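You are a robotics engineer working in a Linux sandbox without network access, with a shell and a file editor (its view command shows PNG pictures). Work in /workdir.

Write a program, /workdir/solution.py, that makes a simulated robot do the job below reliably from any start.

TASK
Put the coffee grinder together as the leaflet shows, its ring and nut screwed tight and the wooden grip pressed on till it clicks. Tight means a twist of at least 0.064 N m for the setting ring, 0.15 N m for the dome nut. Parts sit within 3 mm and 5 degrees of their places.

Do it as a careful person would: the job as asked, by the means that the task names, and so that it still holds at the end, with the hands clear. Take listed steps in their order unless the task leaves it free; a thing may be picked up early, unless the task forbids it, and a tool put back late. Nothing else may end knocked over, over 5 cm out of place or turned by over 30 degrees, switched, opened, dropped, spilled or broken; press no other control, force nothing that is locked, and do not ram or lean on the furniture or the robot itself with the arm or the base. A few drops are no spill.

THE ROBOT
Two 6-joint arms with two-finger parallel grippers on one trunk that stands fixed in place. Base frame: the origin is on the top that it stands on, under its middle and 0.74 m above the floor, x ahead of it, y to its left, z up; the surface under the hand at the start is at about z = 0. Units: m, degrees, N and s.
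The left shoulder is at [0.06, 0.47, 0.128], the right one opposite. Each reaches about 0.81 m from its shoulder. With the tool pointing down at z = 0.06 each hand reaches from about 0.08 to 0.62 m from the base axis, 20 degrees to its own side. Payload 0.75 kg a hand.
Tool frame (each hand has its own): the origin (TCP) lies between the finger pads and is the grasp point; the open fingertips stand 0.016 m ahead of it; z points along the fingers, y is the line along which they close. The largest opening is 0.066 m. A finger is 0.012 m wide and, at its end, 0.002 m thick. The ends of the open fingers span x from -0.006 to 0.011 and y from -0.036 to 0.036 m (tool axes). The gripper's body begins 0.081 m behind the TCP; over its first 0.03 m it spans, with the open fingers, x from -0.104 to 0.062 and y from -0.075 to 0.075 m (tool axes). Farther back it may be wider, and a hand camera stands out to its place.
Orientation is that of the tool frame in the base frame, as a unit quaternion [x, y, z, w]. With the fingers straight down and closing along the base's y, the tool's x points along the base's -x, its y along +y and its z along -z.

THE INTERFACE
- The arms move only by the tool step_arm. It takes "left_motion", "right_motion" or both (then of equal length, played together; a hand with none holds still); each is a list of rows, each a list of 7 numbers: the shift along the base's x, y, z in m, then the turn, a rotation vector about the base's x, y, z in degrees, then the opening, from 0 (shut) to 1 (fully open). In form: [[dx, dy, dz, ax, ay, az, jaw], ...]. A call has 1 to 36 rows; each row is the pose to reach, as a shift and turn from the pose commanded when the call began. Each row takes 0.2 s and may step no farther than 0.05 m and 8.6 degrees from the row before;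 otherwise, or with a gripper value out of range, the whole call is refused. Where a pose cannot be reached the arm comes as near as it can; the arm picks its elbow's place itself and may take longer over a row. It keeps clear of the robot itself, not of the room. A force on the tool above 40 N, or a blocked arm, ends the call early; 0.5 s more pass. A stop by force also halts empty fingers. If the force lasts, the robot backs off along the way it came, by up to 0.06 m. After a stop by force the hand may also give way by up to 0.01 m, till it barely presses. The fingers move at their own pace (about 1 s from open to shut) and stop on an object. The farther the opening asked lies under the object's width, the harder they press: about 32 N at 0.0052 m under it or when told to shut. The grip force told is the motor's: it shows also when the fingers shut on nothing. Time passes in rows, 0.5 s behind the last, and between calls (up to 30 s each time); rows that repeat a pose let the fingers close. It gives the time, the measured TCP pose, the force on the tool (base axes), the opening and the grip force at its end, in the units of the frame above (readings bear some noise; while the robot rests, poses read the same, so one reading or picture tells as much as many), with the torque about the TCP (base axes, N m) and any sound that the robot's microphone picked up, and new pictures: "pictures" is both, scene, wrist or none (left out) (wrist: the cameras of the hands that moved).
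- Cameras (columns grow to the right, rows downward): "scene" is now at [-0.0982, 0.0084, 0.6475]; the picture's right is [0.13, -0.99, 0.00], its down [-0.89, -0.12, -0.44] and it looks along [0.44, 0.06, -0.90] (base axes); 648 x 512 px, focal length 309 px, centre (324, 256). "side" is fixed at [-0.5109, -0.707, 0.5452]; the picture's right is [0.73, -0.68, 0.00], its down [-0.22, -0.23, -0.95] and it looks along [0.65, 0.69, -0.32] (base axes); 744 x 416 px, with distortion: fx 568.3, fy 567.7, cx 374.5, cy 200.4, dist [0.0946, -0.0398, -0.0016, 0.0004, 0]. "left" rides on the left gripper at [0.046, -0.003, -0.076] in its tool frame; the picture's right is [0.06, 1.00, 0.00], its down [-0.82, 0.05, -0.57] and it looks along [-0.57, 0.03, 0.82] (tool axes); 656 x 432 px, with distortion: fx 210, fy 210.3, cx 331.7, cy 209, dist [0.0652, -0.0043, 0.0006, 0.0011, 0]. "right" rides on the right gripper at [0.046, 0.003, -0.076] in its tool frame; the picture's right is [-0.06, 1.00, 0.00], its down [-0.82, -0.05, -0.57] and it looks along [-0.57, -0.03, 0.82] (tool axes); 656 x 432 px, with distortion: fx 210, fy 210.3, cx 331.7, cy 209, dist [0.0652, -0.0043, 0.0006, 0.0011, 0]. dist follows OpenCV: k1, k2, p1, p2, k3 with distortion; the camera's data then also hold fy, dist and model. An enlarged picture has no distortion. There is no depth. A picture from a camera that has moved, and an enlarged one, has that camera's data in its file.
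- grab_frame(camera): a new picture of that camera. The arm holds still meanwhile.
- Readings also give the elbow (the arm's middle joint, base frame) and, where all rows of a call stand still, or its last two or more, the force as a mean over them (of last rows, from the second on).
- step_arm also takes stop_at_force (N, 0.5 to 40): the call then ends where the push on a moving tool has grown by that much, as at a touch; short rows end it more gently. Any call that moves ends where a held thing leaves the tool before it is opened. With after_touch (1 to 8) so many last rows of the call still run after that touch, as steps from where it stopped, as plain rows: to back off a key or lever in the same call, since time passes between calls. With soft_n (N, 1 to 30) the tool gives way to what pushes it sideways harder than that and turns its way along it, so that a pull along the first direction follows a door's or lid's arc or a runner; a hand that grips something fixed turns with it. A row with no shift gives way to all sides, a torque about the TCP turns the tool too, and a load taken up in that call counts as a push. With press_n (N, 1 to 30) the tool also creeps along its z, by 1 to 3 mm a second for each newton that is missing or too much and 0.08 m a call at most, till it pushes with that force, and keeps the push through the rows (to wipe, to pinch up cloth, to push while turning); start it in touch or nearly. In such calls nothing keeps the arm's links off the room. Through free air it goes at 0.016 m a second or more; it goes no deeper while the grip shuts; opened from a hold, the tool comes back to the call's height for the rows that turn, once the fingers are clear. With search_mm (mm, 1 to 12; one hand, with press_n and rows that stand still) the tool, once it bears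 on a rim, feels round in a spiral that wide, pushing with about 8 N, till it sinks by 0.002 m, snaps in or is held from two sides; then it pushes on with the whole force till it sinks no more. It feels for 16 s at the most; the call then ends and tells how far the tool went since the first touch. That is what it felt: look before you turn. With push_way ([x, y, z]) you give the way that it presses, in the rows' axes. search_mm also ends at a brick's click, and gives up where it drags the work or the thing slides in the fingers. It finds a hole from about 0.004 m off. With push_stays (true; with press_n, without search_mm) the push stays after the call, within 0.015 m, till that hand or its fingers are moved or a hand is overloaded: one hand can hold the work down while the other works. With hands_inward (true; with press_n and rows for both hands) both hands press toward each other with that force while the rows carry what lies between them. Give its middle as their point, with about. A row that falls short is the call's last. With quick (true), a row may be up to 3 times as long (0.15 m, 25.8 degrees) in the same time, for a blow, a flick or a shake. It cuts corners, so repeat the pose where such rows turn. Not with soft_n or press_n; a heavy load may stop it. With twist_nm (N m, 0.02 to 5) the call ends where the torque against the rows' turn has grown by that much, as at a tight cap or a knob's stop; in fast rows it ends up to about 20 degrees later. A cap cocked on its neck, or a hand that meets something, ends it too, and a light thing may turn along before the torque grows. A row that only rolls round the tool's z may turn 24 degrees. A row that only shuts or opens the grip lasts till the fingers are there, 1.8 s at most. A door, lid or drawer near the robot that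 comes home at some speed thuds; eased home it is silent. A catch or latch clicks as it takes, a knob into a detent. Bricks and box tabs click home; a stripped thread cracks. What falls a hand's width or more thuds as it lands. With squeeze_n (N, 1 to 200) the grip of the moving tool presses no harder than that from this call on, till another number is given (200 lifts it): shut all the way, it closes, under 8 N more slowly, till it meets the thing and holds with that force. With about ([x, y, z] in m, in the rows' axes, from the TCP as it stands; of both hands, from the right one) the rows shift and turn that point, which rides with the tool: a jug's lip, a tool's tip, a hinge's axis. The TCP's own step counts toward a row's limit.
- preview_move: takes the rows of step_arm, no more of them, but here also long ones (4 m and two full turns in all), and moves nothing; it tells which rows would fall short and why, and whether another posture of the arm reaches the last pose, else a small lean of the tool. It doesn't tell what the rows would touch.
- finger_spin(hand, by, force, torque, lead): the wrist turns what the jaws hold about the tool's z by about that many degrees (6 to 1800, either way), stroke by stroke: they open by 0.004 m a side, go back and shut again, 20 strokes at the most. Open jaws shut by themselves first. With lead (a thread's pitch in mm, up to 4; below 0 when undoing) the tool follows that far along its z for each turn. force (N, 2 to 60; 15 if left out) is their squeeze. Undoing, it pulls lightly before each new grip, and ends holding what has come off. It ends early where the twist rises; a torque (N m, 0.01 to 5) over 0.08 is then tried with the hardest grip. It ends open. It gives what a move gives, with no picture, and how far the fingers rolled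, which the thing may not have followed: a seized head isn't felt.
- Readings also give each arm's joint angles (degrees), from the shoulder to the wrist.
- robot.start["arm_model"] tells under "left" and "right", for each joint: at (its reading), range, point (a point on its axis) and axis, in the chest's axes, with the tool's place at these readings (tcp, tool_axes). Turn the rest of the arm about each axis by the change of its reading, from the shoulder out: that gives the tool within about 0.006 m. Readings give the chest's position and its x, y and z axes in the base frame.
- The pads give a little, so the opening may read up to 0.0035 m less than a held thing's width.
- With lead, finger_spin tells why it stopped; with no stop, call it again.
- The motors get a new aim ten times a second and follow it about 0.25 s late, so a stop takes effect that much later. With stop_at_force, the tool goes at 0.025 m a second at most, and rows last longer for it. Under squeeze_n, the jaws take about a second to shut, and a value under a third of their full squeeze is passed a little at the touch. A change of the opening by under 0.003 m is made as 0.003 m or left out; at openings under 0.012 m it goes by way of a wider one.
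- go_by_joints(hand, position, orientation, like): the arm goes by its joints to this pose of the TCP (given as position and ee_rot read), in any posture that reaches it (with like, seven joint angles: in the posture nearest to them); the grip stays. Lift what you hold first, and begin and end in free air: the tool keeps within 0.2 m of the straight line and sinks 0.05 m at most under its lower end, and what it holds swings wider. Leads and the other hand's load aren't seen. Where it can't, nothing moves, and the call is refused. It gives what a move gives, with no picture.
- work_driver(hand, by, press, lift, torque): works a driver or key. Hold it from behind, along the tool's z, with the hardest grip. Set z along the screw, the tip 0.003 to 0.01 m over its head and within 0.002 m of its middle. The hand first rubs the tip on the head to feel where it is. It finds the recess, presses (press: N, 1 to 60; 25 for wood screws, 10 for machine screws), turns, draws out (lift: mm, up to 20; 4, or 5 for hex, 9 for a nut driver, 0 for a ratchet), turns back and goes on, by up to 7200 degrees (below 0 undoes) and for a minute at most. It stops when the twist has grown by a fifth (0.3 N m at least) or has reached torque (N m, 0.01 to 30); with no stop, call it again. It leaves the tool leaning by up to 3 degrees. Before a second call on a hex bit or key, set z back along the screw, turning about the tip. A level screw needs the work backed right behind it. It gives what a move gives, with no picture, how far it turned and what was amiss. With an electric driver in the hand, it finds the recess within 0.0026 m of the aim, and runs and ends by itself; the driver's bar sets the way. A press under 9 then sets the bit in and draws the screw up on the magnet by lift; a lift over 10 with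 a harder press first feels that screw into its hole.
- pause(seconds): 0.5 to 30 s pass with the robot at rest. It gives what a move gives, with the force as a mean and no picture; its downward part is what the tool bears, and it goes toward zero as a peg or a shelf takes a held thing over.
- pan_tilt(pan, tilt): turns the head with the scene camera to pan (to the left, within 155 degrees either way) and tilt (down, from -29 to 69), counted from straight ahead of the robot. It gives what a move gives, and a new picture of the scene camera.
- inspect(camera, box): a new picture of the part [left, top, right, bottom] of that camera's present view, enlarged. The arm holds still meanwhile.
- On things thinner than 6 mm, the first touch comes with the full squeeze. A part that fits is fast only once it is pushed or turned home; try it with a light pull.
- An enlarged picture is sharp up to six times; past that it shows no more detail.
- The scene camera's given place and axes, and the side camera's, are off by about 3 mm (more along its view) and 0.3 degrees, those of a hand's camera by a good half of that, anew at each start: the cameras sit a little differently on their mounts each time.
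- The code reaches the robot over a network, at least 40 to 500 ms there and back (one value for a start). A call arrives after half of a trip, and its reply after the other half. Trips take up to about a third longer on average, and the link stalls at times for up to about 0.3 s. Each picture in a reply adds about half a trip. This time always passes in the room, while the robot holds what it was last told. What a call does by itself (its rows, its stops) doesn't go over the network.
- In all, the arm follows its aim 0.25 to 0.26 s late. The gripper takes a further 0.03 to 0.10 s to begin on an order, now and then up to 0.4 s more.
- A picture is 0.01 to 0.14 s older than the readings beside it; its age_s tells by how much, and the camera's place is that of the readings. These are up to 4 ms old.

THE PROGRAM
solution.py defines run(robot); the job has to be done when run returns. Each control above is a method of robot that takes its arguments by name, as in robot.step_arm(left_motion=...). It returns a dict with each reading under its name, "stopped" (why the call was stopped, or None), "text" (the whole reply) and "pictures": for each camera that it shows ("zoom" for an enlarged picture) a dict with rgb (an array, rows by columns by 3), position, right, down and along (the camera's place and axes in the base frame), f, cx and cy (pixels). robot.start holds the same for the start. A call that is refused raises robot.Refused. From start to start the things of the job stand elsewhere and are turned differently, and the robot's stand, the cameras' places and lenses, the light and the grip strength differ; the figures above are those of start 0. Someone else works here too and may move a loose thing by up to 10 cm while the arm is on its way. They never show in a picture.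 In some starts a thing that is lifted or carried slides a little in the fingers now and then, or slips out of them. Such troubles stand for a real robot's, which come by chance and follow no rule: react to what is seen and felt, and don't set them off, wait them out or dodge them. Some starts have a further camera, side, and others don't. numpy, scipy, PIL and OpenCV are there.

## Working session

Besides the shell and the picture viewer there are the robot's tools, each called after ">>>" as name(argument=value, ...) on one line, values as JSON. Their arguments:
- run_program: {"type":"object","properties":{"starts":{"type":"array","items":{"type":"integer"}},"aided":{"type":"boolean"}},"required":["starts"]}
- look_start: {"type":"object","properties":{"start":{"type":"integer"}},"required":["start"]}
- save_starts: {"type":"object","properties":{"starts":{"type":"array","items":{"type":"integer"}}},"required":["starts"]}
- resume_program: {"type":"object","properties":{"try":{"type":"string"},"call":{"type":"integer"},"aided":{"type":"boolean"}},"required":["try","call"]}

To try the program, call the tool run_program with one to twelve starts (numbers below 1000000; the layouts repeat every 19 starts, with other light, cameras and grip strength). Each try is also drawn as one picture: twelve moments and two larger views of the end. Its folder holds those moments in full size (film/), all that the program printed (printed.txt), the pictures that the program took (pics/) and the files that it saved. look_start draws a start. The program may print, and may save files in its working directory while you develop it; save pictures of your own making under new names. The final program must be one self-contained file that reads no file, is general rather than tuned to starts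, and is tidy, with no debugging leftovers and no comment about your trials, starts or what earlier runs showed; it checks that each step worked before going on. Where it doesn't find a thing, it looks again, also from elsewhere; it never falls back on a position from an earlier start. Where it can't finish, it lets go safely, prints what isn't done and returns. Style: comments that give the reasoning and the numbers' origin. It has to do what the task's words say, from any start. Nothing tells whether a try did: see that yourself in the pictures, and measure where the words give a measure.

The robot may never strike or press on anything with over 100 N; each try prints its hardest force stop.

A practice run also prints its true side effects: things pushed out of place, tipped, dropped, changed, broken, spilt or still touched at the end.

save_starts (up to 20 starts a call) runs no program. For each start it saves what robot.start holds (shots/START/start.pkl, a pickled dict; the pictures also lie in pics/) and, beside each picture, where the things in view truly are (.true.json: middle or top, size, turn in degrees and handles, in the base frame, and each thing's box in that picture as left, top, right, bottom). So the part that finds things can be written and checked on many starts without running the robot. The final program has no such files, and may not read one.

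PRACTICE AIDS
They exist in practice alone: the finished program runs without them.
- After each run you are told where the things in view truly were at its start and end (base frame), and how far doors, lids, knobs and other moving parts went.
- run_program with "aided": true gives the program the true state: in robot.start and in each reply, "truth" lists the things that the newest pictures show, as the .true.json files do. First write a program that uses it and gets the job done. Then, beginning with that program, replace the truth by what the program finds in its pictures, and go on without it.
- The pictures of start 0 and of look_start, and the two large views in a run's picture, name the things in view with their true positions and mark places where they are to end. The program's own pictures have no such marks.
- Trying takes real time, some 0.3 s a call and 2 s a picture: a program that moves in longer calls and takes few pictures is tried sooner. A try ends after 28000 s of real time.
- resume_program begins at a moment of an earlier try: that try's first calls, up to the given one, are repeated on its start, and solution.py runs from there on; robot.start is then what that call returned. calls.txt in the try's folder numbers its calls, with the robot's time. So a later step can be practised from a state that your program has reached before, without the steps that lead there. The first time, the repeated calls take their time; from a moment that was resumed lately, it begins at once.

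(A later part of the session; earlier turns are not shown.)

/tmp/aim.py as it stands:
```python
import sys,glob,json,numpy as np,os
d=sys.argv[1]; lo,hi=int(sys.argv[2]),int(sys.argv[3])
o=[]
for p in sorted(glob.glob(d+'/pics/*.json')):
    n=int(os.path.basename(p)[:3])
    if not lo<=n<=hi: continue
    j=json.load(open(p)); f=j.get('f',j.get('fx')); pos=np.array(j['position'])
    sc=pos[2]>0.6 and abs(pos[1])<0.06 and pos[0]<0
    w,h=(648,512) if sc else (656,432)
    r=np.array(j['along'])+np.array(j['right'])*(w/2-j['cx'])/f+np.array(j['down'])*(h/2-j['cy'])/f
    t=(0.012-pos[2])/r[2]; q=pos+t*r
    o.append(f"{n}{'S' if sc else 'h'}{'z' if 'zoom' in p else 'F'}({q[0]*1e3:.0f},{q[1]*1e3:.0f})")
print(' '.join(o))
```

>>> run_program(starts=[192,198,202,203,204,205,206,207,208,209,210,211])

```text
start 192: the program ran to its end; ended at 1460 s after 722 calls; force stops 0; side effects: none; picture: runs/039_start192/film.png
truly, at the start (base frame, m): grinder body middle [0.285, 0.039, 0.049], turned -51.0 degrees; grounds drawer middle [0.173, 0.339, 0.02], turned 84.0 degrees; ring burr middle [0.135, 0.228, 0.012], turned -114.0 degrees; burr shaft middle [0.34, -0.168, 0.075], turned -92.0 degrees; spring middle [0.117, -0.134, 0.012], turned 17.0 degrees; copper hopper middle [0.317, 0.341, 0.03], turned -46.0 degrees; star washer middle [0.283, -0.111, 0.02], turned -92.0 degrees; spacer middle [0.402, 0.051, 0.007], turned -140.0 degrees; crank middle [0.464, -0.191, 0.013], turned 113.0 degrees; setting ring middle [0.055, -0.103, 0.007], turned -17.0 degrees; dome nut middle [0.352, -0.26, 0.01], turned 24.0 degrees; wooden grip middle [0.134, -0.015, 0.018], turned 153.0 degrees; amber pane middle [0.37, -0.457, 0.046], turned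 -90.0 degrees; blue pane middle [0.37, -0.543, 0.046], turned -90.0 degrees; window leaflet middle [0.559, -0.49, 0.133], turned -90.0 degrees; leaf pane middle [0.285, -0.457, 0.046], turned -90.0 degrees
truly, at the end (base frame, m): grinder body middle [0.282, 0.054, 0.049], turned -154.0 degrees; grounds drawer middle [0.274, 0.07, 0.032], turned -154.0 degrees; ring burr middle [0.282, 0.054, 0.087], turned -155.0 degrees; burr shaft middle [0.282, 0.053, 0.121], turned -160.0 degrees; spring middle [0.281, 0.053, 0.11], turned -118.0 degrees; copper hopper middle [0.282, 0.053, 0.119], turned -154.0 degrees; star washer middle [0.282, 0.053, 0.154], turned -64.0 degrees; spacer middle [0.282, 0.053, 0.163], turned 175.0 degrees; crank middle [0.244, 0.034, 0.182], turned -154.0 degrees; setting ring middle [0.282, 0.053, 0.146], turned -127.0 degrees; dome nut middle [0.281, 0.053, 0.187], turned -109.0 degrees; wooden grip middle [0.205, 0.015, 0.196], turned -43.0 degrees; tulip pane middle [0.2, -0.543, 0.046], turned -90.0 degrees; amber pane middle [0.285, -0.543, 0.046], turned -90.0 degrees; blue pane middle [0.37, -0.543, 0.046], turned -90.0 degrees; blue pane middle [0.2, -0.457, 0.046], turned -90.0 degrees
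truly, parts that move: hall door handle turns from 0 (shut) to 40 (open) degrees: -0 at the start, -0 to -0 on the way, -0 at the end
Trouble: the copper hopper is not where it was.
The grinder is put together.

start 198: the program ran to its end; ended at 1319 s after 656 calls; force stops 0; side effects: none; picture: runs/039_start198/film.png
truly, at the start (base frame, m): grinder body middle [0.332, 0.085, 0.049], turned -15.0 degrees; grounds drawer middle [0.247, 0.241, 0.02], turned -38.0 degrees; ring burr middle [0.296, 0.491, 0.012], turned 13.0 degrees; burr shaft middle [0.335, -0.133, 0.075], turned -95.0 degrees; spring middle [0.414, -0.058, 0.012], turned -155.0 degrees; copper hopper middle [0.42, 0.346, 0.03], turned -3.0 degrees; star washer middle [0.28, -0.073, 0.02], turned -95.0 degrees; spacer middle [0.073, -0.101, 0.007], turned 90.0 degrees; crank middle [0.159, 0.117, 0.013], turned 20.0 degrees; setting ring middle [0.416, -0.17, 0.007], turned -145.0 degrees; dome nut middle [0.272, -0.205, 0.01], turned 149.0 degrees; wooden grip middle [0.382, 0.22, 0.018], turned -129.0 degrees; parts board middle [0.257, -0.102, 0.015], turned -95.0 degrees; leaf pane middle [0.335, -0.407, 0.046], turned -90.0 degrees; blue pane middle [0.25, -0.407, 0.046], turned -90.0 degrees; amber pane middle [0.42, -0.407, 0.046], turned -90.0 degrees
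truly, at the end (base frame, m): grinder body middle [0.313, 0.05, 0.049], turned -160.0 degrees; grounds drawer middle [0.306, 0.067, 0.032], turned -160.0 degrees; ring burr middle [0.313, 0.049, 0.087], turned 19.0 degrees; burr shaft middle [0.312, 0.049, 0.121], turned -167.0 degrees; spring middle [0.312, 0.05, 0.11], turned 145.0 degrees; copper hopper middle [0.313, 0.049, 0.119], turned 20.0 degrees; star washer middle [0.313, 0.049, 0.154], turned -115.0 degrees; spacer middle [0.313, 0.049, 0.163], turned -1.0 degrees; crank middle [0.273, 0.034, 0.182], turned -159.0 degrees; setting ring middle [0.313, 0.049, 0.146], turned -141.0 degrees; dome nut middle [0.312, 0.048, 0.187], turned -24.0 degrees; wooden grip middle [0.232, 0.018, 0.195], turned 116.0 degrees; tulip pane middle [0.25, -0.493, 0.046], turned -90.0 degrees; amber pane middle [0.335, -0.493, 0.046], turned -90.0 degrees; blue pane middle [0.42, -0.493, 0.046], turned -90.0 degrees; blue pane middle [0.25, -0.407, 0.046], turned -90.0 degrees
truly, parts that move: hall door handle turns from 0 (shut) to 40 (open) degrees: -0 at the start, -0 to -0 on the way, -0 at the end
The grinder is put together.

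start 202: the program ran to its end; ended at 1318 s after 691 calls; force stops 0; side effects: none; picture: runs/039_start202/film.png
truly, at the start (base frame, m): grinder body middle [0.201, 0.162, 0.049], turned -178.0 degrees; grounds drawer middle [0.259, 0.314, 0.02], turned -78.0 degrees; ring burr middle [0.122, 0.301, 0.012], turned 161.0 degrees; burr shaft middle [0.39, -0.246, 0.075], turned -112.0 degrees; spring middle [0.465, 0.072, 0.012], turned -82.0 degrees; copper hopper middle [0.275, 0.48, 0.03], turned 152.0 degrees; star washer middle [0.355, -0.172, 0.02], turned -112.0 degrees; spacer middle [0.347, 0.178, 0.007], turned 36.0 degrees; crank middle [0.228, -0.183, 0.029], turned 159.0 degrees; setting ring middle [0.528, 0.098, 0.007], turned -164.0 degrees; dome nut middle [0.3, 0.03, 0.01], turned 135.0 degrees; wooden grip middle [0.424, 0.299, 0.018], turned 5.0 degrees; parts board middle [0.325, -0.193, 0.015], turned -112.0 degrees; leaf pane middle [0.335, -0.407, 0.046], turned -90.0 degrees; blue pane middle [0.25, -0.407, 0.046], turned -90.0 degrees; amber pane middle [0.42, -0.407, 0.046], turned -90.0 degrees
truly, at the end (base frame, m): grinder body middle [0.215, 0.128, 0.049], turned -178.0 degrees; grounds drawer middle [0.215, 0.146, 0.032], turned -178.0 degrees; ring burr middle [0.215, 0.128, 0.087], turned -178.0 degrees; burr shaft middle [0.215, 0.128, 0.121], turned 179.0 degrees; spring middle [0.215, 0.128, 0.11], turned -122.0 degrees; copper hopper middle [0.215, 0.127, 0.119], turned -178.0 degrees; star washer middle [0.215, 0.127, 0.154], turned -132.0 degrees; spacer middle [0.215, 0.127, 0.163], turned -8.0 degrees; crank middle [0.173, 0.125, 0.182], turned -178.0 degrees; setting ring middle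 [0.215, 0.127, 0.146], turned 78.0 degrees; dome nut middle [0.215, 0.127, 0.187], turned -87.0 degrees; wooden grip middle [0.13, 0.124, 0.196], turned 69.0 degrees; tulip pane middle [0.25, -0.493, 0.046], turned -90.0 degrees; amber pane middle [0.335, -0.493, 0.046], turned -90.0 degrees; blue pane middle [0.42, -0.493, 0.046], turned -90.0 degrees; blue pane middle [0.25, -0.407, 0.046], turned -90.0 degrees
truly, parts that move: hall door handle turns from 0 (shut) to 40 (open) degrees: -0 at the start, -0 to -0 on the way, -0 at the end
The grinder is put together.

start 203: the program ran to its end; ended at 2146 s after 1061 calls; force stops 0; side effects: none; picture: runs/039_start203/film.png
truly, at the start (base frame, m): grinder body middle [0.327, 0.197, 0.049], turned 119.0 degrees; grounds drawer middle [0.107, 0.32, 0.02], turned 96.0 degrees; ring burr middle [0.118, 0.615, 0.012], turned -133.0 degrees; burr shaft middle [0.324, -0.034, 0.075], turned -97.0 degrees; spring middle [0.478, 0.202, 0.012], turned 36.0 degrees; copper hopper middle [0.343, 0.559, 0.03], turned 107.0 degrees; star washer middle [0.271, 0.028, 0.02], turned -97.0 degrees; spacer middle [0.101, 0.246, 0.007], turned -158.0 degrees; crank middle [0.467, 0.004, 0.013], turned -167.0 degrees; setting ring middle [0.272, 0.381, 0.007], turned -62.0 degrees; dome nut middle [0.299, -0.12, 0.01], turned -27.0 degrees; wooden grip middle [0.291, -0.174, 0.018], turned 72.0 degrees; grinder leaflet middle [0.553, 0.496, 0.133], turned -89.0 degrees; amber pane middle [0.285, -0.343, 0.046], turned -90.0 degrees; blue pane middle [0.37, -0.343, 0.046], turned -90.0 degrees; tulip pane middle [0.2, -0.343, 0.046], turned -90.0 degrees
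truly, at the end (base frame, m): grinder body middle [0.212, 0.151, 0.049], turned 99.0 degrees; grounds drawer middle [0.23, 0.155, 0.032], turned 99.0 degrees; ring burr middle [0.213, 0.151, 0.087], turned 99.0 degrees; burr shaft middle [0.212, 0.151, 0.121], turned -118.0 degrees; spring middle [0.213, 0.15, 0.11], turned 30.0 degrees; copper hopper middle [0.212, 0.151, 0.119], turned -81.0 degrees; star washer middle [0.212, 0.151, 0.154], turned -81.0 degrees; spacer middle [0.212, 0.151, 0.163], turned -89.0 degrees; crank middle [0.198, 0.11, 0.182], turned -109.0 degrees; setting ring middle [0.212, 0.151, 0.146], turned -110.0 degrees; dome nut middle [0.212, 0.15, 0.188], turned -55.0 degrees; wooden grip middle [0.258, 0.005, 0.022], turned -66.0 degrees; grinder leaflet middle [0.553, 0.496, 0.133], turned -89.0 degrees; tulip pane middle [0.2, -0.343, 0.046], turned -90.0 degrees; amber pane middle [0.285, -0.343, 0.046], turned -90.0 degrees
Trouble: the wooden grip is not on its seat.
Trouble: the wooden grip cannot be found.
Trouble: the wooden grip cannot be found.
Not done: wooden grip on, wooden grip pressed, last check

start 204: the program ran to its end; ended at 1270 s after 687 calls; force stops 0; side effects: none; picture: runs/039_start204/film.png
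truly, at the start (base frame, m): grinder body middle [0.177, 0.096, 0.049], turned 118.0 degrees; grounds drawer middle [0.361, 0.22, 0.02], turned 172.0 degrees; ring burr middle [0.236, 0.24, 0.012], turned 137.0 degrees; burr shaft middle [0.349, -0.156, 0.075], turned -87.0 degrees; spring middle [0.292, -0.017, 0.012], turned 65.0 degrees; copper hopper middle [0.233, 0.549, 0.03], turned -11.0 degrees; star washer middle [0.286, -0.105, 0.02], turned -87.0 degrees; spacer middle [0.464, 0.022, 0.007], turned -60.0 degrees; crank middle [0.212, -0.25, 0.013], turned -91.0 degrees; setting ring middle [0.328, 0.109, 0.007], turned -67.0 degrees; dome nut middle [0.444, 0.145, 0.01], turned -35.0 degrees; wooden grip middle [0.449, 0.089, 0.018], turned -52.0 degrees; parts board middle [0.268, -0.136, 0.015], turned -87.0 degrees; leaf pane middle [0.335, -0.357, 0.046], turned -90.0 degrees; amber pane middle [0.42, -0.357, 0.046], turned -90.0 degrees; blue pane middle [0.25, -0.357, 0.046], turned -90.0 degrees
truly, at the end (base frame, m): grinder body middle [0.221, 0.087, 0.049], turned 120.0 degrees; grounds drawer middle [0.237, 0.097, 0.032], turned 120.0 degrees; ring burr middle [0.221, 0.088, 0.087], turned 121.0 degrees; burr shaft middle [0.221, 0.088, 0.121], turned 112.0 degrees; spring middle [0.221, 0.088, 0.11], turned -153.0 degrees; copper hopper middle [0.222, 0.088, 0.119], turned -60.0 degrees; star washer middle [0.222, 0.088, 0.154], turned -105.0 degrees; spacer middle [0.222, 0.088, 0.163], turned -98.0 degrees; crank middle [0.2, 0.124, 0.182], turned 120.0 degrees; setting ring middle [0.222, 0.088, 0.146], turned 176.0 degrees; dome nut middle [0.221, 0.088, 0.187], turned 49.0 degrees; wooden grip middle [0.179, 0.162, 0.196],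 turned 73.0 degrees; tulip pane middle [0.25, -0.443, 0.046], turned -90.0 degrees; amber pane middle [0.335, -0.443, 0.046], turned -90.0 degrees; blue pane middle [0.42, -0.443, 0.046], turned -90.0 degrees; blue pane middle [0.25, -0.357, 0.046], turned -90.0 degrees
truly, parts that move: hall door handle turns from 0 (shut) to 40 (open) degrees: -0 at the start, -0 to -0 on the way, -0 at the end
Trouble: the crank has swung round.
The grinder is put together.

start 205: the program ran to its end; ended at 1407 s after 707 calls; force stops 0; side effects: none; picture: runs/039_start205/film.png
truly, at the start (base frame, m): grinder body middle [0.195, 0.21, 0.049], turned 178.0 degrees; grounds drawer middle [0.342, 0.472, 0.02], turned -93.0 degrees; ring burr middle [0.196, 0.342, 0.012], turned -95.0 degrees; burr shaft middle [0.294, -0.197, 0.075], turned -111.0 degrees; spring middle [0.157, 0.073, 0.012], turned 178.0 degrees; copper hopper middle [0.336, 0.251, 0.03], turned 118.0 degrees; star washer middle [0.257, -0.125, 0.02], turned -111.0 degrees; spacer middle [0.42, 0.081, 0.007], turned 174.0 degrees; crank middle [0.132, -0.065, 0.02], turned 144.0 degrees; setting ring middle [0.233, 0.096, 0.007], turned -78.0 degrees; dome nut middle [0.222, -0.007, 0.01], turned -102.0 degrees; wooden grip middle [0.339, 0.023, 0.018], turned 32.0 degrees; grinder leaflet middle [0.536, 0.345, 0.133], turned -91.0 degrees; parts board middle [0.228, -0.146, 0.015], turned -111.0 degrees; leaf pane middle [0.285, -0.357, 0.046], turned -90.0 degrees; blue pane middle [0.2, -0.357, 0.046], turned -90.0 degrees
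truly, at the end (base frame, m): grinder body middle [0.219, 0.072, 0.049], turned 178.0 degrees; grounds drawer middle [0.219, 0.09, 0.032], turned 179.0 degrees; ring burr middle [0.219, 0.071, 0.087], turned 178.0 degrees; burr shaft middle [0.219, 0.071, 0.121], turned 171.0 degrees; spring middle [0.218, 0.072, 0.11], turned -79.0 degrees; copper hopper middle [0.219, 0.071, 0.119], turned 179.0 degrees; star washer middle [0.219, 0.071, 0.154], turned -91.0 degrees; spacer middle [0.219, 0.071, 0.163], turned -112.0 degrees; crank middle [0.176, 0.072, 0.182], turned 178.0 degrees; setting ring middle [0.219, 0.071, 0.146], turned -153.0 degrees; dome nut middle [0.218, 0.071, 0.187], turned 43.0 degrees; wooden grip middle [0.133, 0.073, 0.196], turned 41.0 degrees; tulip pane middle [0.2, -0.443, 0.046], turned -90.0 degrees; amber pane middle [0.285, -0.443, 0.046], turned -90.0 degrees; blue pane middle [0.37, -0.443, 0.046], turned -90.0 degrees; pane rack middle [0.285, -0.4, 0.01], turned -90.0 degrees
The grinder is put together.

start 206: the program ran to its end; ended at 1337 s after 686 calls; force stops 0; side effects: none; picture: runs/039_start206/film.png
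truly, at the start (base frame, m): grinder body middle [0.201, -0.012, 0.049], turned 126.0 degrees; grounds drawer middle [0.361, 0.254, 0.02], turned -6.0 degrees; ring burr middle [0.144, 0.231, 0.012], turned 45.0 degrees; burr shaft middle [0.511, -0.099, 0.075], turned -62.0 degrees; spring middle [0.353, -0.353, 0.012], turned 171.0 degrees; copper hopper middle [0.403, 0.083, 0.03], turned 58.0 degrees; star washer middle [0.433, -0.079, 0.02], turned -62.0 degrees; spacer middle [0.424, -0.326, 0.007], turned 47.0 degrees; crank middle [0.332, -0.229, 0.017], turned 88.0 degrees; setting ring middle [0.239, 0.181, 0.007], turned 14.0 degrees; dome nut middle [0.477, -0.278, 0.01], turned 26.0 degrees; wooden grip middle [0.192, -0.266, 0.018], turned -45.0 degrees; parts board middle [0.429, -0.115, 0.015], turned -62.0 degrees; grinder leaflet middle [0.596, 0.244, 0.133], turned -88.0 degrees; leaf pane middle [0.335, -0.507, 0.046], turned -90.0 degrees; blue pane middle [0.25, -0.507, 0.046], turned -90.0 degrees
truly, at the end (base frame, m): grinder body middle [0.24, 0.036, 0.049], turned 151.0 degrees; grounds drawer middle [0.249, 0.052, 0.032], turned 151.0 degrees; ring burr middle [0.24, 0.035, 0.087], turned -28.0 degrees; burr shaft middle [0.24, 0.036, 0.121], turned -125.0 degrees; spring middle [0.24, 0.036, 0.11], turned 134.0 degrees; copper hopper middle [0.24, 0.036, 0.119], turned 151.0 degrees; star washer middle [0.24, 0.036, 0.154], turned -29.0 degrees; spacer middle [0.24, 0.036, 0.163], turned 100.0 degrees; crank middle [0.202, 0.056, 0.182], turned 152.0 degrees; setting ring middle [0.24, 0.036, 0.146], turned -42.0 degrees; dome nut middle [0.239, 0.036, 0.187], turned -73.0 degrees; wooden grip middle [0.165, 0.076, 0.196],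 turned -123.0 degrees; tulip pane middle [0.25, -0.593, 0.046], turned -90.0 degrees; amber pane middle [0.335, -0.593, 0.046], turned -90.0 degrees; blue pane middle [0.25, -0.507, 0.046], turned -90.0 degrees; leaf pane middle [0.335, -0.507, 0.046], turned -90.0 degrees
truly, parts that move: hall door handle turns from 0 (shut) to 40 (open) degrees: -0 at the start, -0 to -0 on the way, -0 at the end; hall door turns from 0 (shut) to 100 (open) degrees: 69 at the start, 69 to 69 on the way, 69 at the end
Trouble: the grinder body is not where it was.
The grinder is put together.

start 207: the program ran to its end; ended at 1589 s after 785 calls; force stops 0; side effects: none; picture: runs/039_start207/film.png
truly, at the start (base frame, m): grinder body middle [0.396, 0.332, 0.049], turned -29.0 degrees; grounds drawer middle [0.203, 0.425, 0.02], turned -10.0 degrees; ring burr middle [0.2, 0.148, 0.012], turned -75.0 degrees; burr shaft middle [0.368, -0.195, 0.075], turned -112.0 degrees; spring middle [0.33, 0.024, 0.012], turned -45.0 degrees; copper hopper middle [0.349, 0.144, 0.03], turned -3.0 degrees; star washer middle [0.334, -0.121, 0.02], turned -112.0 degrees; spacer middle [0.356, -0.024, 0.007], turned -92.0 degrees; crank middle [0.283, -0.222, 0.013], turned 173.0 degrees; setting ring middle [0.201, 0.068, 0.007], turned 66.0 degrees; dome nut middle [0.385, 0.018, 0.01], turned 3.0 degrees; wooden grip middle [0.514, 0.137, 0.018], turned -50.0 degrees; parts board middle [0.304, -0.141, 0.015], turned -112.0 degrees; grinder leaflet middle [0.597, 0.393, 0.133], turned -89.0 degrees; blue pane middle [0.25, -0.407, 0.046], turned -90.0 degrees; leaf pane middle [0.335, -0.407, 0.046], turned -90.0 degrees
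truly, at the end (base frame, m): grinder body middle [0.22, 0.088, 0.049], turned -169.0 degrees; grounds drawer middle [0.217, 0.107, 0.032], turned -169.0 degrees; ring burr middle [0.22, 0.088, 0.087], turned 10.0 degrees; burr shaft middle [0.22, 0.088, 0.121], turned -175.0 degrees; spring middle [0.219, 0.088, 0.11], turned -175.0 degrees; copper hopper middle [0.22, 0.088, 0.119], turned 11.0 degrees; star washer middle [0.22, 0.088, 0.154], turned -124.0 degrees; spacer middle [0.22, 0.088, 0.163], turned -67.0 degrees; crank middle [0.179, 0.08, 0.182], turned -169.0 degrees; setting ring middle [0.22, 0.088, 0.146], turned 172.0 degrees; dome nut middle [0.22, 0.088, 0.187], turned 146.0 degrees; wooden grip middle [0.136, 0.071, 0.196], turned 40.0 degrees; tulip pane middle [0.25, -0.493, 0.046], turned -90.0 degrees; amber pane middle [0.335, -0.493, 0.046], turned -90.0 degrees; blue pane middle [0.42, -0.493, 0.046], turned -90.0 degrees; blue pane middle [0.25, -0.407, 0.046], turned -90.0 degrees
truly, parts that move: hall door handle turns from 0 (shut) to 40 (open) degrees: -0 at the start, -0 to -0 on the way, -0 at the end
Trouble: the grounds drawer is not where it was.
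The grinder is put together.

start 208: the program ran to its end; ended at 1332 s after 725 calls; force stops 0; side effects: none; picture: runs/039_start208/film.png
truly, at the start (base frame, m): grinder body middle [0.314, 0.076, 0.049], turned 34.0 degrees; grounds drawer middle [0.039, 0.228, 0.02], turned 49.0 degrees; ring burr middle [0.305, 0.225, 0.012], turned -68.0 degrees; burr shaft middle [0.338, -0.29, 0.075], turned -119.0 degrees; spring middle [0.401, -0.069, 0.012], turned 59.0 degrees; copper hopper middle [0.34, 0.394, 0.03], turned -168.0 degrees; star washer middle [0.312, -0.212, 0.02], turned -119.0 degrees; spacer middle [0.454, -0.052, 0.007], turned -15.0 degrees; crank middle [0.259, -0.159, 0.021], turned -138.0 degrees; setting ring middle [0.187, 0.231, 0.007], turned -118.0 degrees; dome nut middle [0.121, -0.085, 0.01], turned -70.0 degrees; wooden grip middle [0.158, 0.024, 0.018], turned -140.0 degrees; parts board middle [0.28, -0.229, 0.015], turned -119.0 degrees; grinder leaflet middle [0.547, 0.26, 0.133], turned -90.0 degrees; leaf pane middle [0.285, -0.457, 0.046], turned -90.0 degrees; amber pane middle [0.37, -0.457, 0.046], turned -90.0 degrees
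truly, at the end (base frame, m): grinder body middle [0.292, 0.046, 0.049], turned -155.0 degrees; grounds drawer middle [0.283, 0.062, 0.032], turned -155.0 degrees; ring burr middle [0.292, 0.046, 0.087], turned -155.0 degrees; burr shaft middle [0.291, 0.045, 0.121], turned -163.0 degrees; spring middle [0.291, 0.046, 0.11], turned -5.0 degrees; copper hopper middle [0.292, 0.045, 0.119], turned -155.0 degrees; star washer middle [0.292, 0.045, 0.154], turned -111.0 degrees; spacer middle [0.292, 0.045, 0.163], turned 8.0 degrees; crank middle [0.253, 0.028, 0.182], turned -156.0 degrees; setting ring middle [0.292, 0.045, 0.146], turned -121.0 degrees; dome nut middle [0.291, 0.045, 0.187], turned 114.0 degrees; wooden grip middle [0.213, 0.01, 0.196], turned 162.0 degrees; tulip pane middle [0.2, -0.543, 0.046], turned -90.0 degrees; amber pane middle [0.285, -0.543, 0.046], turned -90.0 degrees; blue pane middle [0.37, -0.543, 0.046], turned -90.0 degrees; blue pane middle [0.2, -0.457, 0.046], turned -90.0 degrees
truly, parts that move: hall door handle turns from 0 (shut) to 40 (open) degrees: -0 at the start, -0 to -0 on the way, -0 at the end
Trouble: the left hand cannot go straight there.
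The grinder is put together.

start 209: the program ran to its end; ended at 1446 s after 695 calls; force stops 0; side effects: none; picture: runs/039_start209/film.png
truly, at the start (base frame, m): grinder body middle [0.351, 0.108, 0.049], turned -63.0 degrees; grounds drawer middle [0.215, 0.287, 0.02], turned 30.0 degrees; ring burr middle [0.082, 0.331, 0.012], turned -63.0 degrees; burr shaft middle [0.332, -0.161, 0.075], turned -104.0 degrees; spring middle [0.458, -0.105, 0.012], turned 55.0 degrees; copper hopper middle [0.408, 0.33, 0.03], turned -23.0 degrees; star washer middle [0.287, -0.093, 0.02], turned -104.0 degrees; spacer middle [0.526, 0.054, 0.007], turned -111.0 degrees; crank middle [0.15, -0.034, 0.013], turned -118.0 degrees; setting ring middle [0.411, 0.229, 0.007], turned 106.0 degrees; dome nut middle [0.22, 0.182, 0.01], turned 87.0 degrees; wooden grip middle [0.179, 0.1, 0.018], turned 140.0 degrees; parts board middle [0.26, -0.118, 0.015], turned -104.0 degrees; grinder leaflet middle [0.593, 0.327, 0.133], turned -88.0 degrees; leaf pane middle [0.335, -0.407, 0.046], turned -90.0 degrees; amber pane middle [0.42, -0.407, 0.046], turned -90.0 degrees
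truly, at the end (base frame, m): grinder body middle [0.32, 0.073, 0.049], turned 175.0 degrees; grounds drawer middle [0.322, 0.092, 0.032], turned 175.0 degrees; ring burr middle [0.32, 0.073, 0.087], turned 176.0 degrees; burr shaft middle [0.319, 0.073, 0.121], turned 169.0 degrees; spring middle [0.32, 0.073, 0.11], turned -44.0 degrees; copper hopper middle [0.32, 0.073, 0.119], turned -4.0 degrees; star washer middle [0.32, 0.073, 0.154], turned -94.0 degrees; spacer middle [0.319, 0.073, 0.163], turned -174.0 degrees; crank middle [0.277, 0.076, 0.182], turned 176.0 degrees; setting ring middle [0.32, 0.073, 0.146], turned 132.0 degrees; dome nut middle [0.319, 0.073, 0.187], turned -4.0 degrees; wooden grip middle [0.234, 0.079, 0.195], turned 63.0 degrees; tulip pane middle [0.25, -0.493, 0.046], turned -90.0 degrees; amber pane middle [0.335, -0.493, 0.046], turned -90.0 degrees; blue pane middle [0.42, -0.493, 0.046], turned -90.0 degrees; blue pane middle [0.25, -0.407, 0.046], turned -90.0 degrees
truly, parts that move: hall door handle turns from 0 (shut) to 40 (open) degrees: -0 at the start, -0 to -0 on the way, -0 at the end
The grinder is put together.

start 210: the program ran to its end; ended at 1375 s after 744 calls; force stops 0; side effects: none; picture: runs/039_start210/film.png
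truly, at the start (base frame, m): grinder body middle [0.327, 0.189, 0.049], turned 117.0 degrees; grounds drawer middle [0.121, 0.075, 0.02], turned -103.0 degrees; ring burr middle [0.229, 0.522, 0.012], turned -5.0 degrees; burr shaft middle [0.422, -0.164, 0.075], turned -88.0 degrees; spring middle [0.492, -0.149, 0.012], turned 31.0 degrees; copper hopper middle [0.409, 0.399, 0.03], turned -21.0 degrees; star washer middle [0.36, -0.112, 0.02], turned -88.0 degrees; spacer middle [0.465, 0.231, 0.007], turned -154.0 degrees; crank middle [0.305, -0.219, 0.013], turned 11.0 degrees; setting ring middle [0.182, -0.012, 0.007], turned 6.0 degrees; dome nut middle [0.464, 0.005, 0.01], turned -117.0 degrees; wooden grip middle [0.432, 0.07, 0.018], turned 54.0 degrees; parts board middle [0.341, -0.142, 0.015], turned -88.0 degrees; leaf pane middle [0.335, -0.407, 0.046], turned -90.0 degrees; amber pane middle [0.42, -0.407, 0.046], turned -90.0 degrees; blue pane middle [0.25, -0.407, 0.046], turned -90.0 degrees
truly, at the end (base frame, m): grinder body middle [0.301, 0.048, 0.049], turned 157.0 degrees; grounds drawer middle [0.308, 0.066, 0.032], turned 157.0 degrees; ring burr middle [0.301, 0.048, 0.087], turned -23.0 degrees; burr shaft middle [0.301, 0.048, 0.121], turned 150.0 degrees; spring middle [0.3, 0.048, 0.11], turned -54.0 degrees; copper hopper middle [0.301, 0.048, 0.119], turned -23.0 degrees; star washer middle [0.301, 0.048, 0.154], turned -68.0 degrees; spacer middle [0.301, 0.048, 0.163], turned 29.0 degrees; crank middle [0.262, 0.065, 0.182], turned 157.0 degrees; setting ring middle [0.301, 0.048, 0.146], turned -16.0 degrees; dome nut middle [0.3, 0.048, 0.187], turned 22.0 degrees; wooden grip middle [0.222, 0.082, 0.196], turned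 -100.0 degrees; tulip pane middle [0.25, -0.493, 0.046], turned -90.0 degrees; amber pane middle [0.335, -0.493, 0.046], turned -90.0 degrees; blue pane middle [0.42, -0.493, 0.046], turned -90.0 degrees; blue pane middle [0.25, -0.407, 0.046], turned -90.0 degrees
truly, parts that move: hall door handle turns from 0 (shut) to 40 (open) degrees: -0 at the start, -0 to -0 on the way, -0 at the end
The grinder is put together.

start 211: the program ran to its end; ended at 1499 s after 760 calls; force stops 0; side effects: none; picture: runs/039_start211/film.png
truly, at the start (base frame, m): grinder body middle [0.285, 0.039, 0.049], turned -51.0 degrees; grounds drawer middle [0.173, 0.339, 0.02], turned 84.0 degrees; ring burr middle [0.135, 0.228, 0.012], turned -114.0 degrees; burr shaft middle [0.34, -0.168, 0.075], turned -92.0 degrees; spring middle [0.117, -0.134, 0.012], turned 17.0 degrees; copper hopper middle [0.317, 0.341, 0.03], turned -46.0 degrees; star washer middle [0.283, -0.111, 0.02], turned -92.0 degrees; spacer middle [0.402, 0.051, 0.007], turned -140.0 degrees; crank middle [0.464, -0.191, 0.013], turned 113.0 degrees; setting ring middle [0.055, -0.103, 0.007], turned -17.0 degrees; dome nut middle [0.352, -0.26, 0.01], turned 24.0 degrees; wooden grip middle [0.134, -0.015, 0.018], turned 153.0 degrees; amber pane middle [0.37, -0.457, 0.046], turned -90.0 degrees; blue pane middle [0.37, -0.543, 0.046], turned -90.0 degrees; window leaflet middle [0.559, -0.49, 0.133], turned -90.0 degrees; leaf pane middle [0.285, -0.457, 0.046], turned -90.0 degrees
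truly, at the end (base frame, m): grinder body middle [0.285, 0.052, 0.049], turned -153.0 degrees; grounds drawer middle [0.277, 0.068, 0.032], turned -153.0 degrees; ring burr middle [0.286, 0.052, 0.087], turned -153.0 degrees; burr shaft middle [0.285, 0.052, 0.121], turned -160.0 degrees; spring middle [0.285, 0.052, 0.11], turned -106.0 degrees; copper hopper middle [0.286, 0.052, 0.119], turned -153.0 degrees; star washer middle [0.286, 0.052, 0.154], turned -106.0 degrees; spacer middle [0.286, 0.051, 0.163], turned -175.0 degrees; crank middle [0.248, 0.032, 0.182], turned -153.0 degrees; setting ring middle [0.286, 0.052, 0.146], turned -106.0 degrees; dome nut middle [0.285, 0.051, 0.187], turned -63.0 degrees; wooden grip middle [0.209, 0.012, 0.196], turned -37.0 degrees; tulip pane middle [0.2, -0.543, 0.046], turned -90.0 degrees; amber pane middle [0.285, -0.543, 0.046], turned -90.0 degrees; blue pane middle [0.37, -0.543, 0.046], turned -90.0 degrees; blue pane middle [0.2, -0.457, 0.046], turned -90.0 degrees
truly, parts that move: hall door handle turns from 0 (shut) to 40 (open) degrees: -0 at the start, -0 to -0 on the way, -0 at the end
The grinder is put together.
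```

View /workdir/runs/039_start203/film.png

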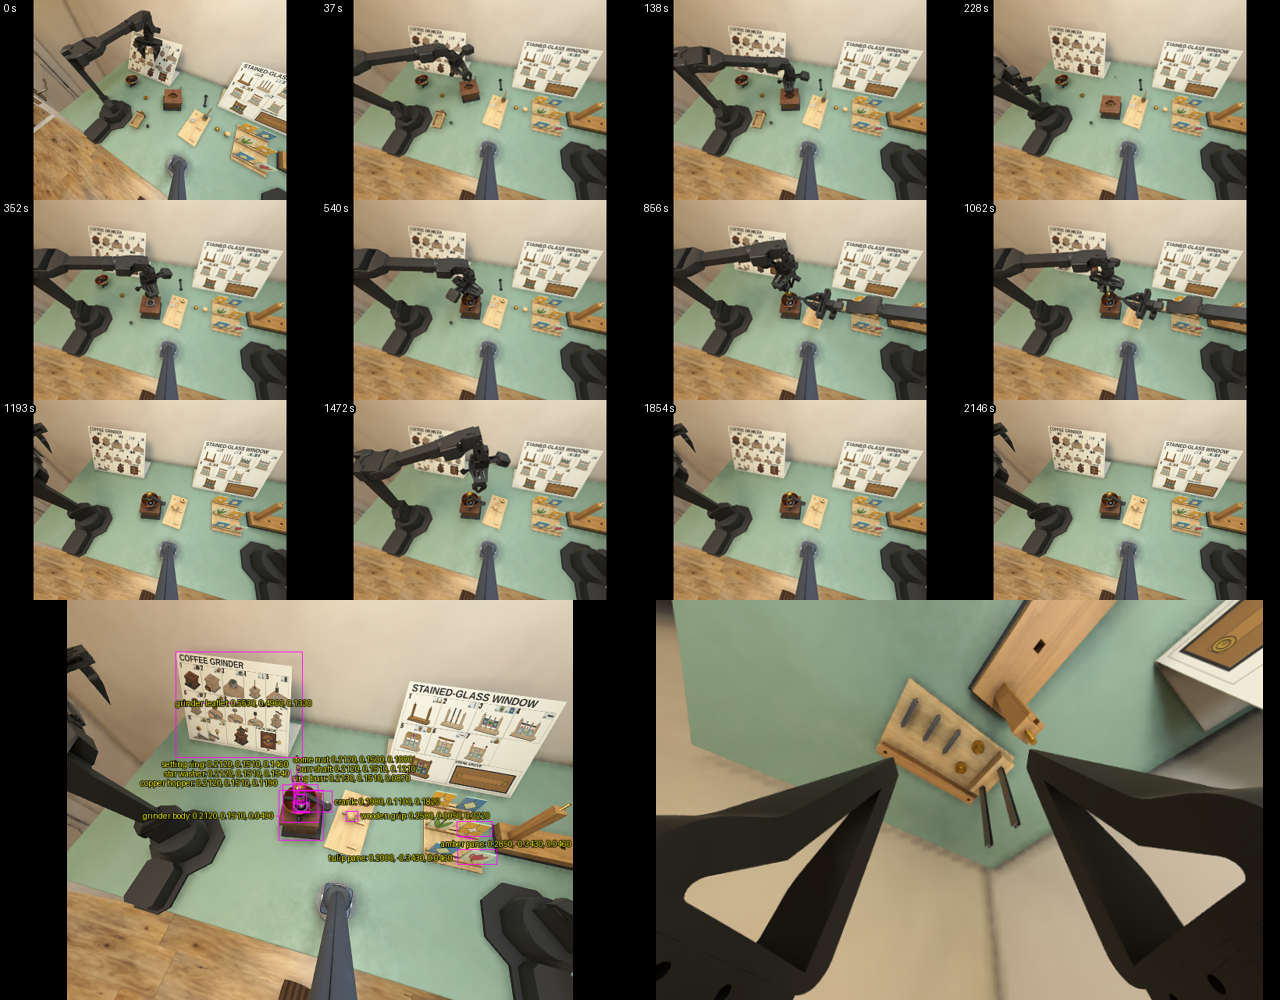

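View /workdir/runs/039_start206/film.png

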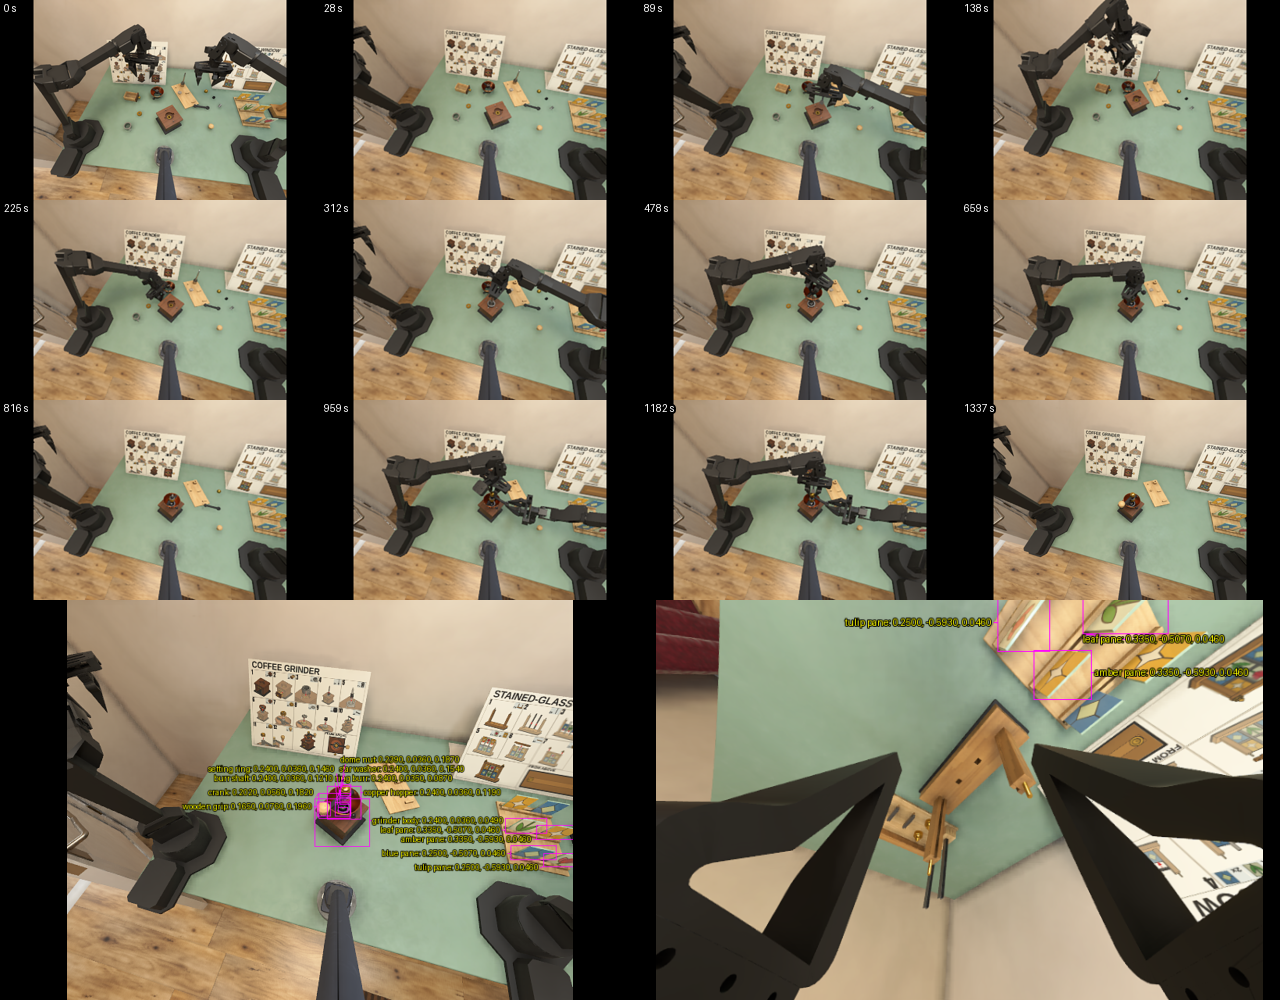

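```bash
cd /workdir/runs/039_start203; grep -n "pan_tilt" calls.txt; ls pics | grep -c png; python3 /tmp/aim.py . 640 900 | cut -c1-3500
```

```text
7:7 10.9 s pan_tilt
608:608 1192.5 s pan_tilt
836:836 1672.4 s pan_tilt
499
642hz(195,33) 643hz(212,157) 644hz(197,153) 655hz(183,51) 656hz(203,154) 660hz(192,58) 661Sz(319,84) 664SF(297,114) 665SF(297,114) 666Sz(225,158) 667Sz(231,-0) 668Sz(304,137) 669Sz(299,87) 670Sz(253,-5) 671Sz(184,-241) 672Sz(182,-371) 673Sz(299,87) 674Sz(253,-5) 675Sz(184,-241) 676Sz(182,-371) 677Sz(317,-34) 678Sz(432,-564) 679Sz(185,-312) 680Sz(375,-232) 683hz(188,242) 685hz(267,-1) 687hz(527,-414) 688hz(198,59) 693hz(-49,-27) 696hF(423,-59) 697hz(-121,-1551) 698hz(291,-503) 699hz(292,-520) 700hz(296,-572) 701hz(-125,-1560) 702hz(290,-506) 703hz(292,-523) 704hz(296,-575) 705hz(296,-558) 706hz(337,-183) 707hz(345,-335) 708hz(320,-205) 711hF(49,892) 712hz(335,816) 713hz(201,835) 714hz(442,801) 715hz(335,816) 716hz(201,835) 717hz(441,802) 718hz(-71,870) 720hF(4,1078) 721hz(-55,888) 722hz(279,817) 723hz(318,813) 724hz(-55,889) 725hz(279,818) 726hz(318,814) 727hz(355,818) 728hz(188,849) 729hz(146,857) 730hz(105,863) 732hF(-298,664) 733hz(-28,849) 734hz(-70,851) 735hz(69,837) 736hz(-28,849) 737hz(-70,851) 739hz(69,836) 740hz(29,841) 744hF(108,-1063) 745hz(165,-780) 746hz(341,-715) 747hz(595,-820) 748hz(165,-780) 749hz(341,-715) 750hz(596,-820) 751hz(558,-735) 752hz(161,-843) 753hz(284,-772) 754hz(516,-787) 758hF(494,263) 759hz(344,-17) 760hz(507,291) 761hz(481,-100) 762hz(344,-16) 763hz(507,291) 764hz(481,-100) 765hz(551,646) 766hz(528,-112) 767hz(721,180) 768hz(571,-114) 774hF(448,-294) 775hz(366,-385) 776hz(181,-250) 777hz(378,-249) 778hz(365,-385) 779hz(181,-250) 780hz(378,-249) 781hz(258,-386) 782hz(180,-385) 783hz(472,-171) 784hz(218,-249) 788hF(534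,80) 789hz(261,35) 790hz(212,-169) 791hz(319,5) 792hz(261,35) 793hz(212,-170) 794hz(319,5) 795hz(190,-159) 796hz(201,-200) 797hz(473,-87) 798hz(171,30) 802hF(527,-101) 803hz(248,-7) 804hz(325,-53) 805hz(371,-242) 806hz(248,-7) 807hz(325,-53) 808hz(371,-242) 809hz(378,-327) 810hz(281,-17) 811hz(467,-183) 812hz(299,-245) 818hF(274,-111) 819hz(205,-18) 820hz(271,4) 821hz(334,-42) 822hz(169,-354) 823hz(205,-17) 824hz(271,4) 825hz(334,-42) 826hz(168,-354) 827hz(183,-221) 828hz(376,-254) 829hz(122,-703) 830hz(396,-407) 835hF(281,75) 836hz(188,282) 837hz(251,-18) 838hz(313,-58) 839hz(382,-247) 840hz(187,281) 841hz(250,-18) 842hz(313,-58) 843hz(382,-247) 844hz(128,683) 845hz(356,-241) 846hz(644,244) 847hz(479,-199) 851hz(148,824) 853hz(-88,847) 857hz(192,-249) 862hz(-42,822) 867hz(208,-271) 872hz(275,829) 874hz(57,852) 876hz(60,830) 878hz(251,834) 880hz(194,854) 882hz(-31,849) 884hz(415,829) 886hz(174,832) 890hz(558,-773) 892hz(383,-782) 895hz(493,-194) 898SF(297,114) 899SF(297,114) 900Sz(225,158)
```

```bash
cd /workdir/runs/039_start203; sed -n 560,608p calls.txt | awk '{printf "%s:%s:%s ", $1,$2,substr($4,1,4)} END {print ""}'; ls pics | grep png | awk -F_ '$1>=615 && $1<=690' | tr '\n' ' '; cat > /tmp/mon.py <<'EOF'
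import sys,glob,cv2,numpy as np
d=sys.argv[1]; out=[]
for n in sys.argv[2:]:
    p=glob.glob(f'{d}/pics/{int(n):03d}_*.png')[0]; im=cv2.resize(cv2.imread(p),(500,340),interpolation=cv2.INTER_AREA); cv2.putText(im,n,(5,20),0,0.7,(255,0,0),2); out.append(im)
while len(out)%3: out.append(out[0]*0)
cv2.imwrite('/tmp/m.png',np.vstack([np.hstack(out[i:i+3]) for i in range(0,len(out),3)]))
EOF
python3 /tmp/mon.py . 642 643 644 655 656 660 661 670 685 688 789 837
```

```text
560:1081.6:step 561:1082.6:go_b 562:1084.2:step 563:1084.5:insp 564:1086.5:step 565:1087.9:step 566:1090.1:step 567:1099.3:step 568:1104.3:step 569:1106.8:step 570:1113.7:step 571:1118.1:step 572:1133.1:step 573:1135.5:step 574:1135.8:insp 575:1137.8:step 576:1138.1:insp 577:1140.0:step 578:1141.6:step 579:1143.2:step 580:1144.8:step 581:1146.3:step 582:1147.9:step 583:1150.1:step 584:1150.4:insp 585:1155.8:step 586:1157.8:step 587:1158.0:insp 588:1158.5:insp 589:1159.0:insp 590:1161.3:step 591:1162.9:step 592:1164.5:step 593:1166.0:step 594:1167.6:step 595:1169.2:step 596:1170.8:step 597:1172.3:step 598:1174.0:step 599:1175.5:step 600:1175.8:insp 601:1176.3:insp 602:1177.8:step 603:1179.6:step 604:1179.9:insp 605:1180.3:insp 606:1187.5:step 607:1191.2:step 608:1192.5:pan_ 
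617_zoom.png 629_zoom.png 631_zoom.png 639_zoom.png 642_zoom.png 643_zoom.png 644_zoom.png 655_zoom.png 656_zoom.png 660_zoom.png 661_zoom.png 664_scene.png 665_scene.png 666_zoom.png 667_zoom.png 668_zoom.png 669_zoom.png 670_zoom.png 671_zoom.png 672_zoom.png 673_zoom.png 674_zoom.png 675_zoom.png 676_zoom.png 677_zoom.png 678_zoom.png 679_zoom.png 680_zoom.png 683_zoom.png 685_zoom.png 687_zoom.png 688_zoom.png 
```

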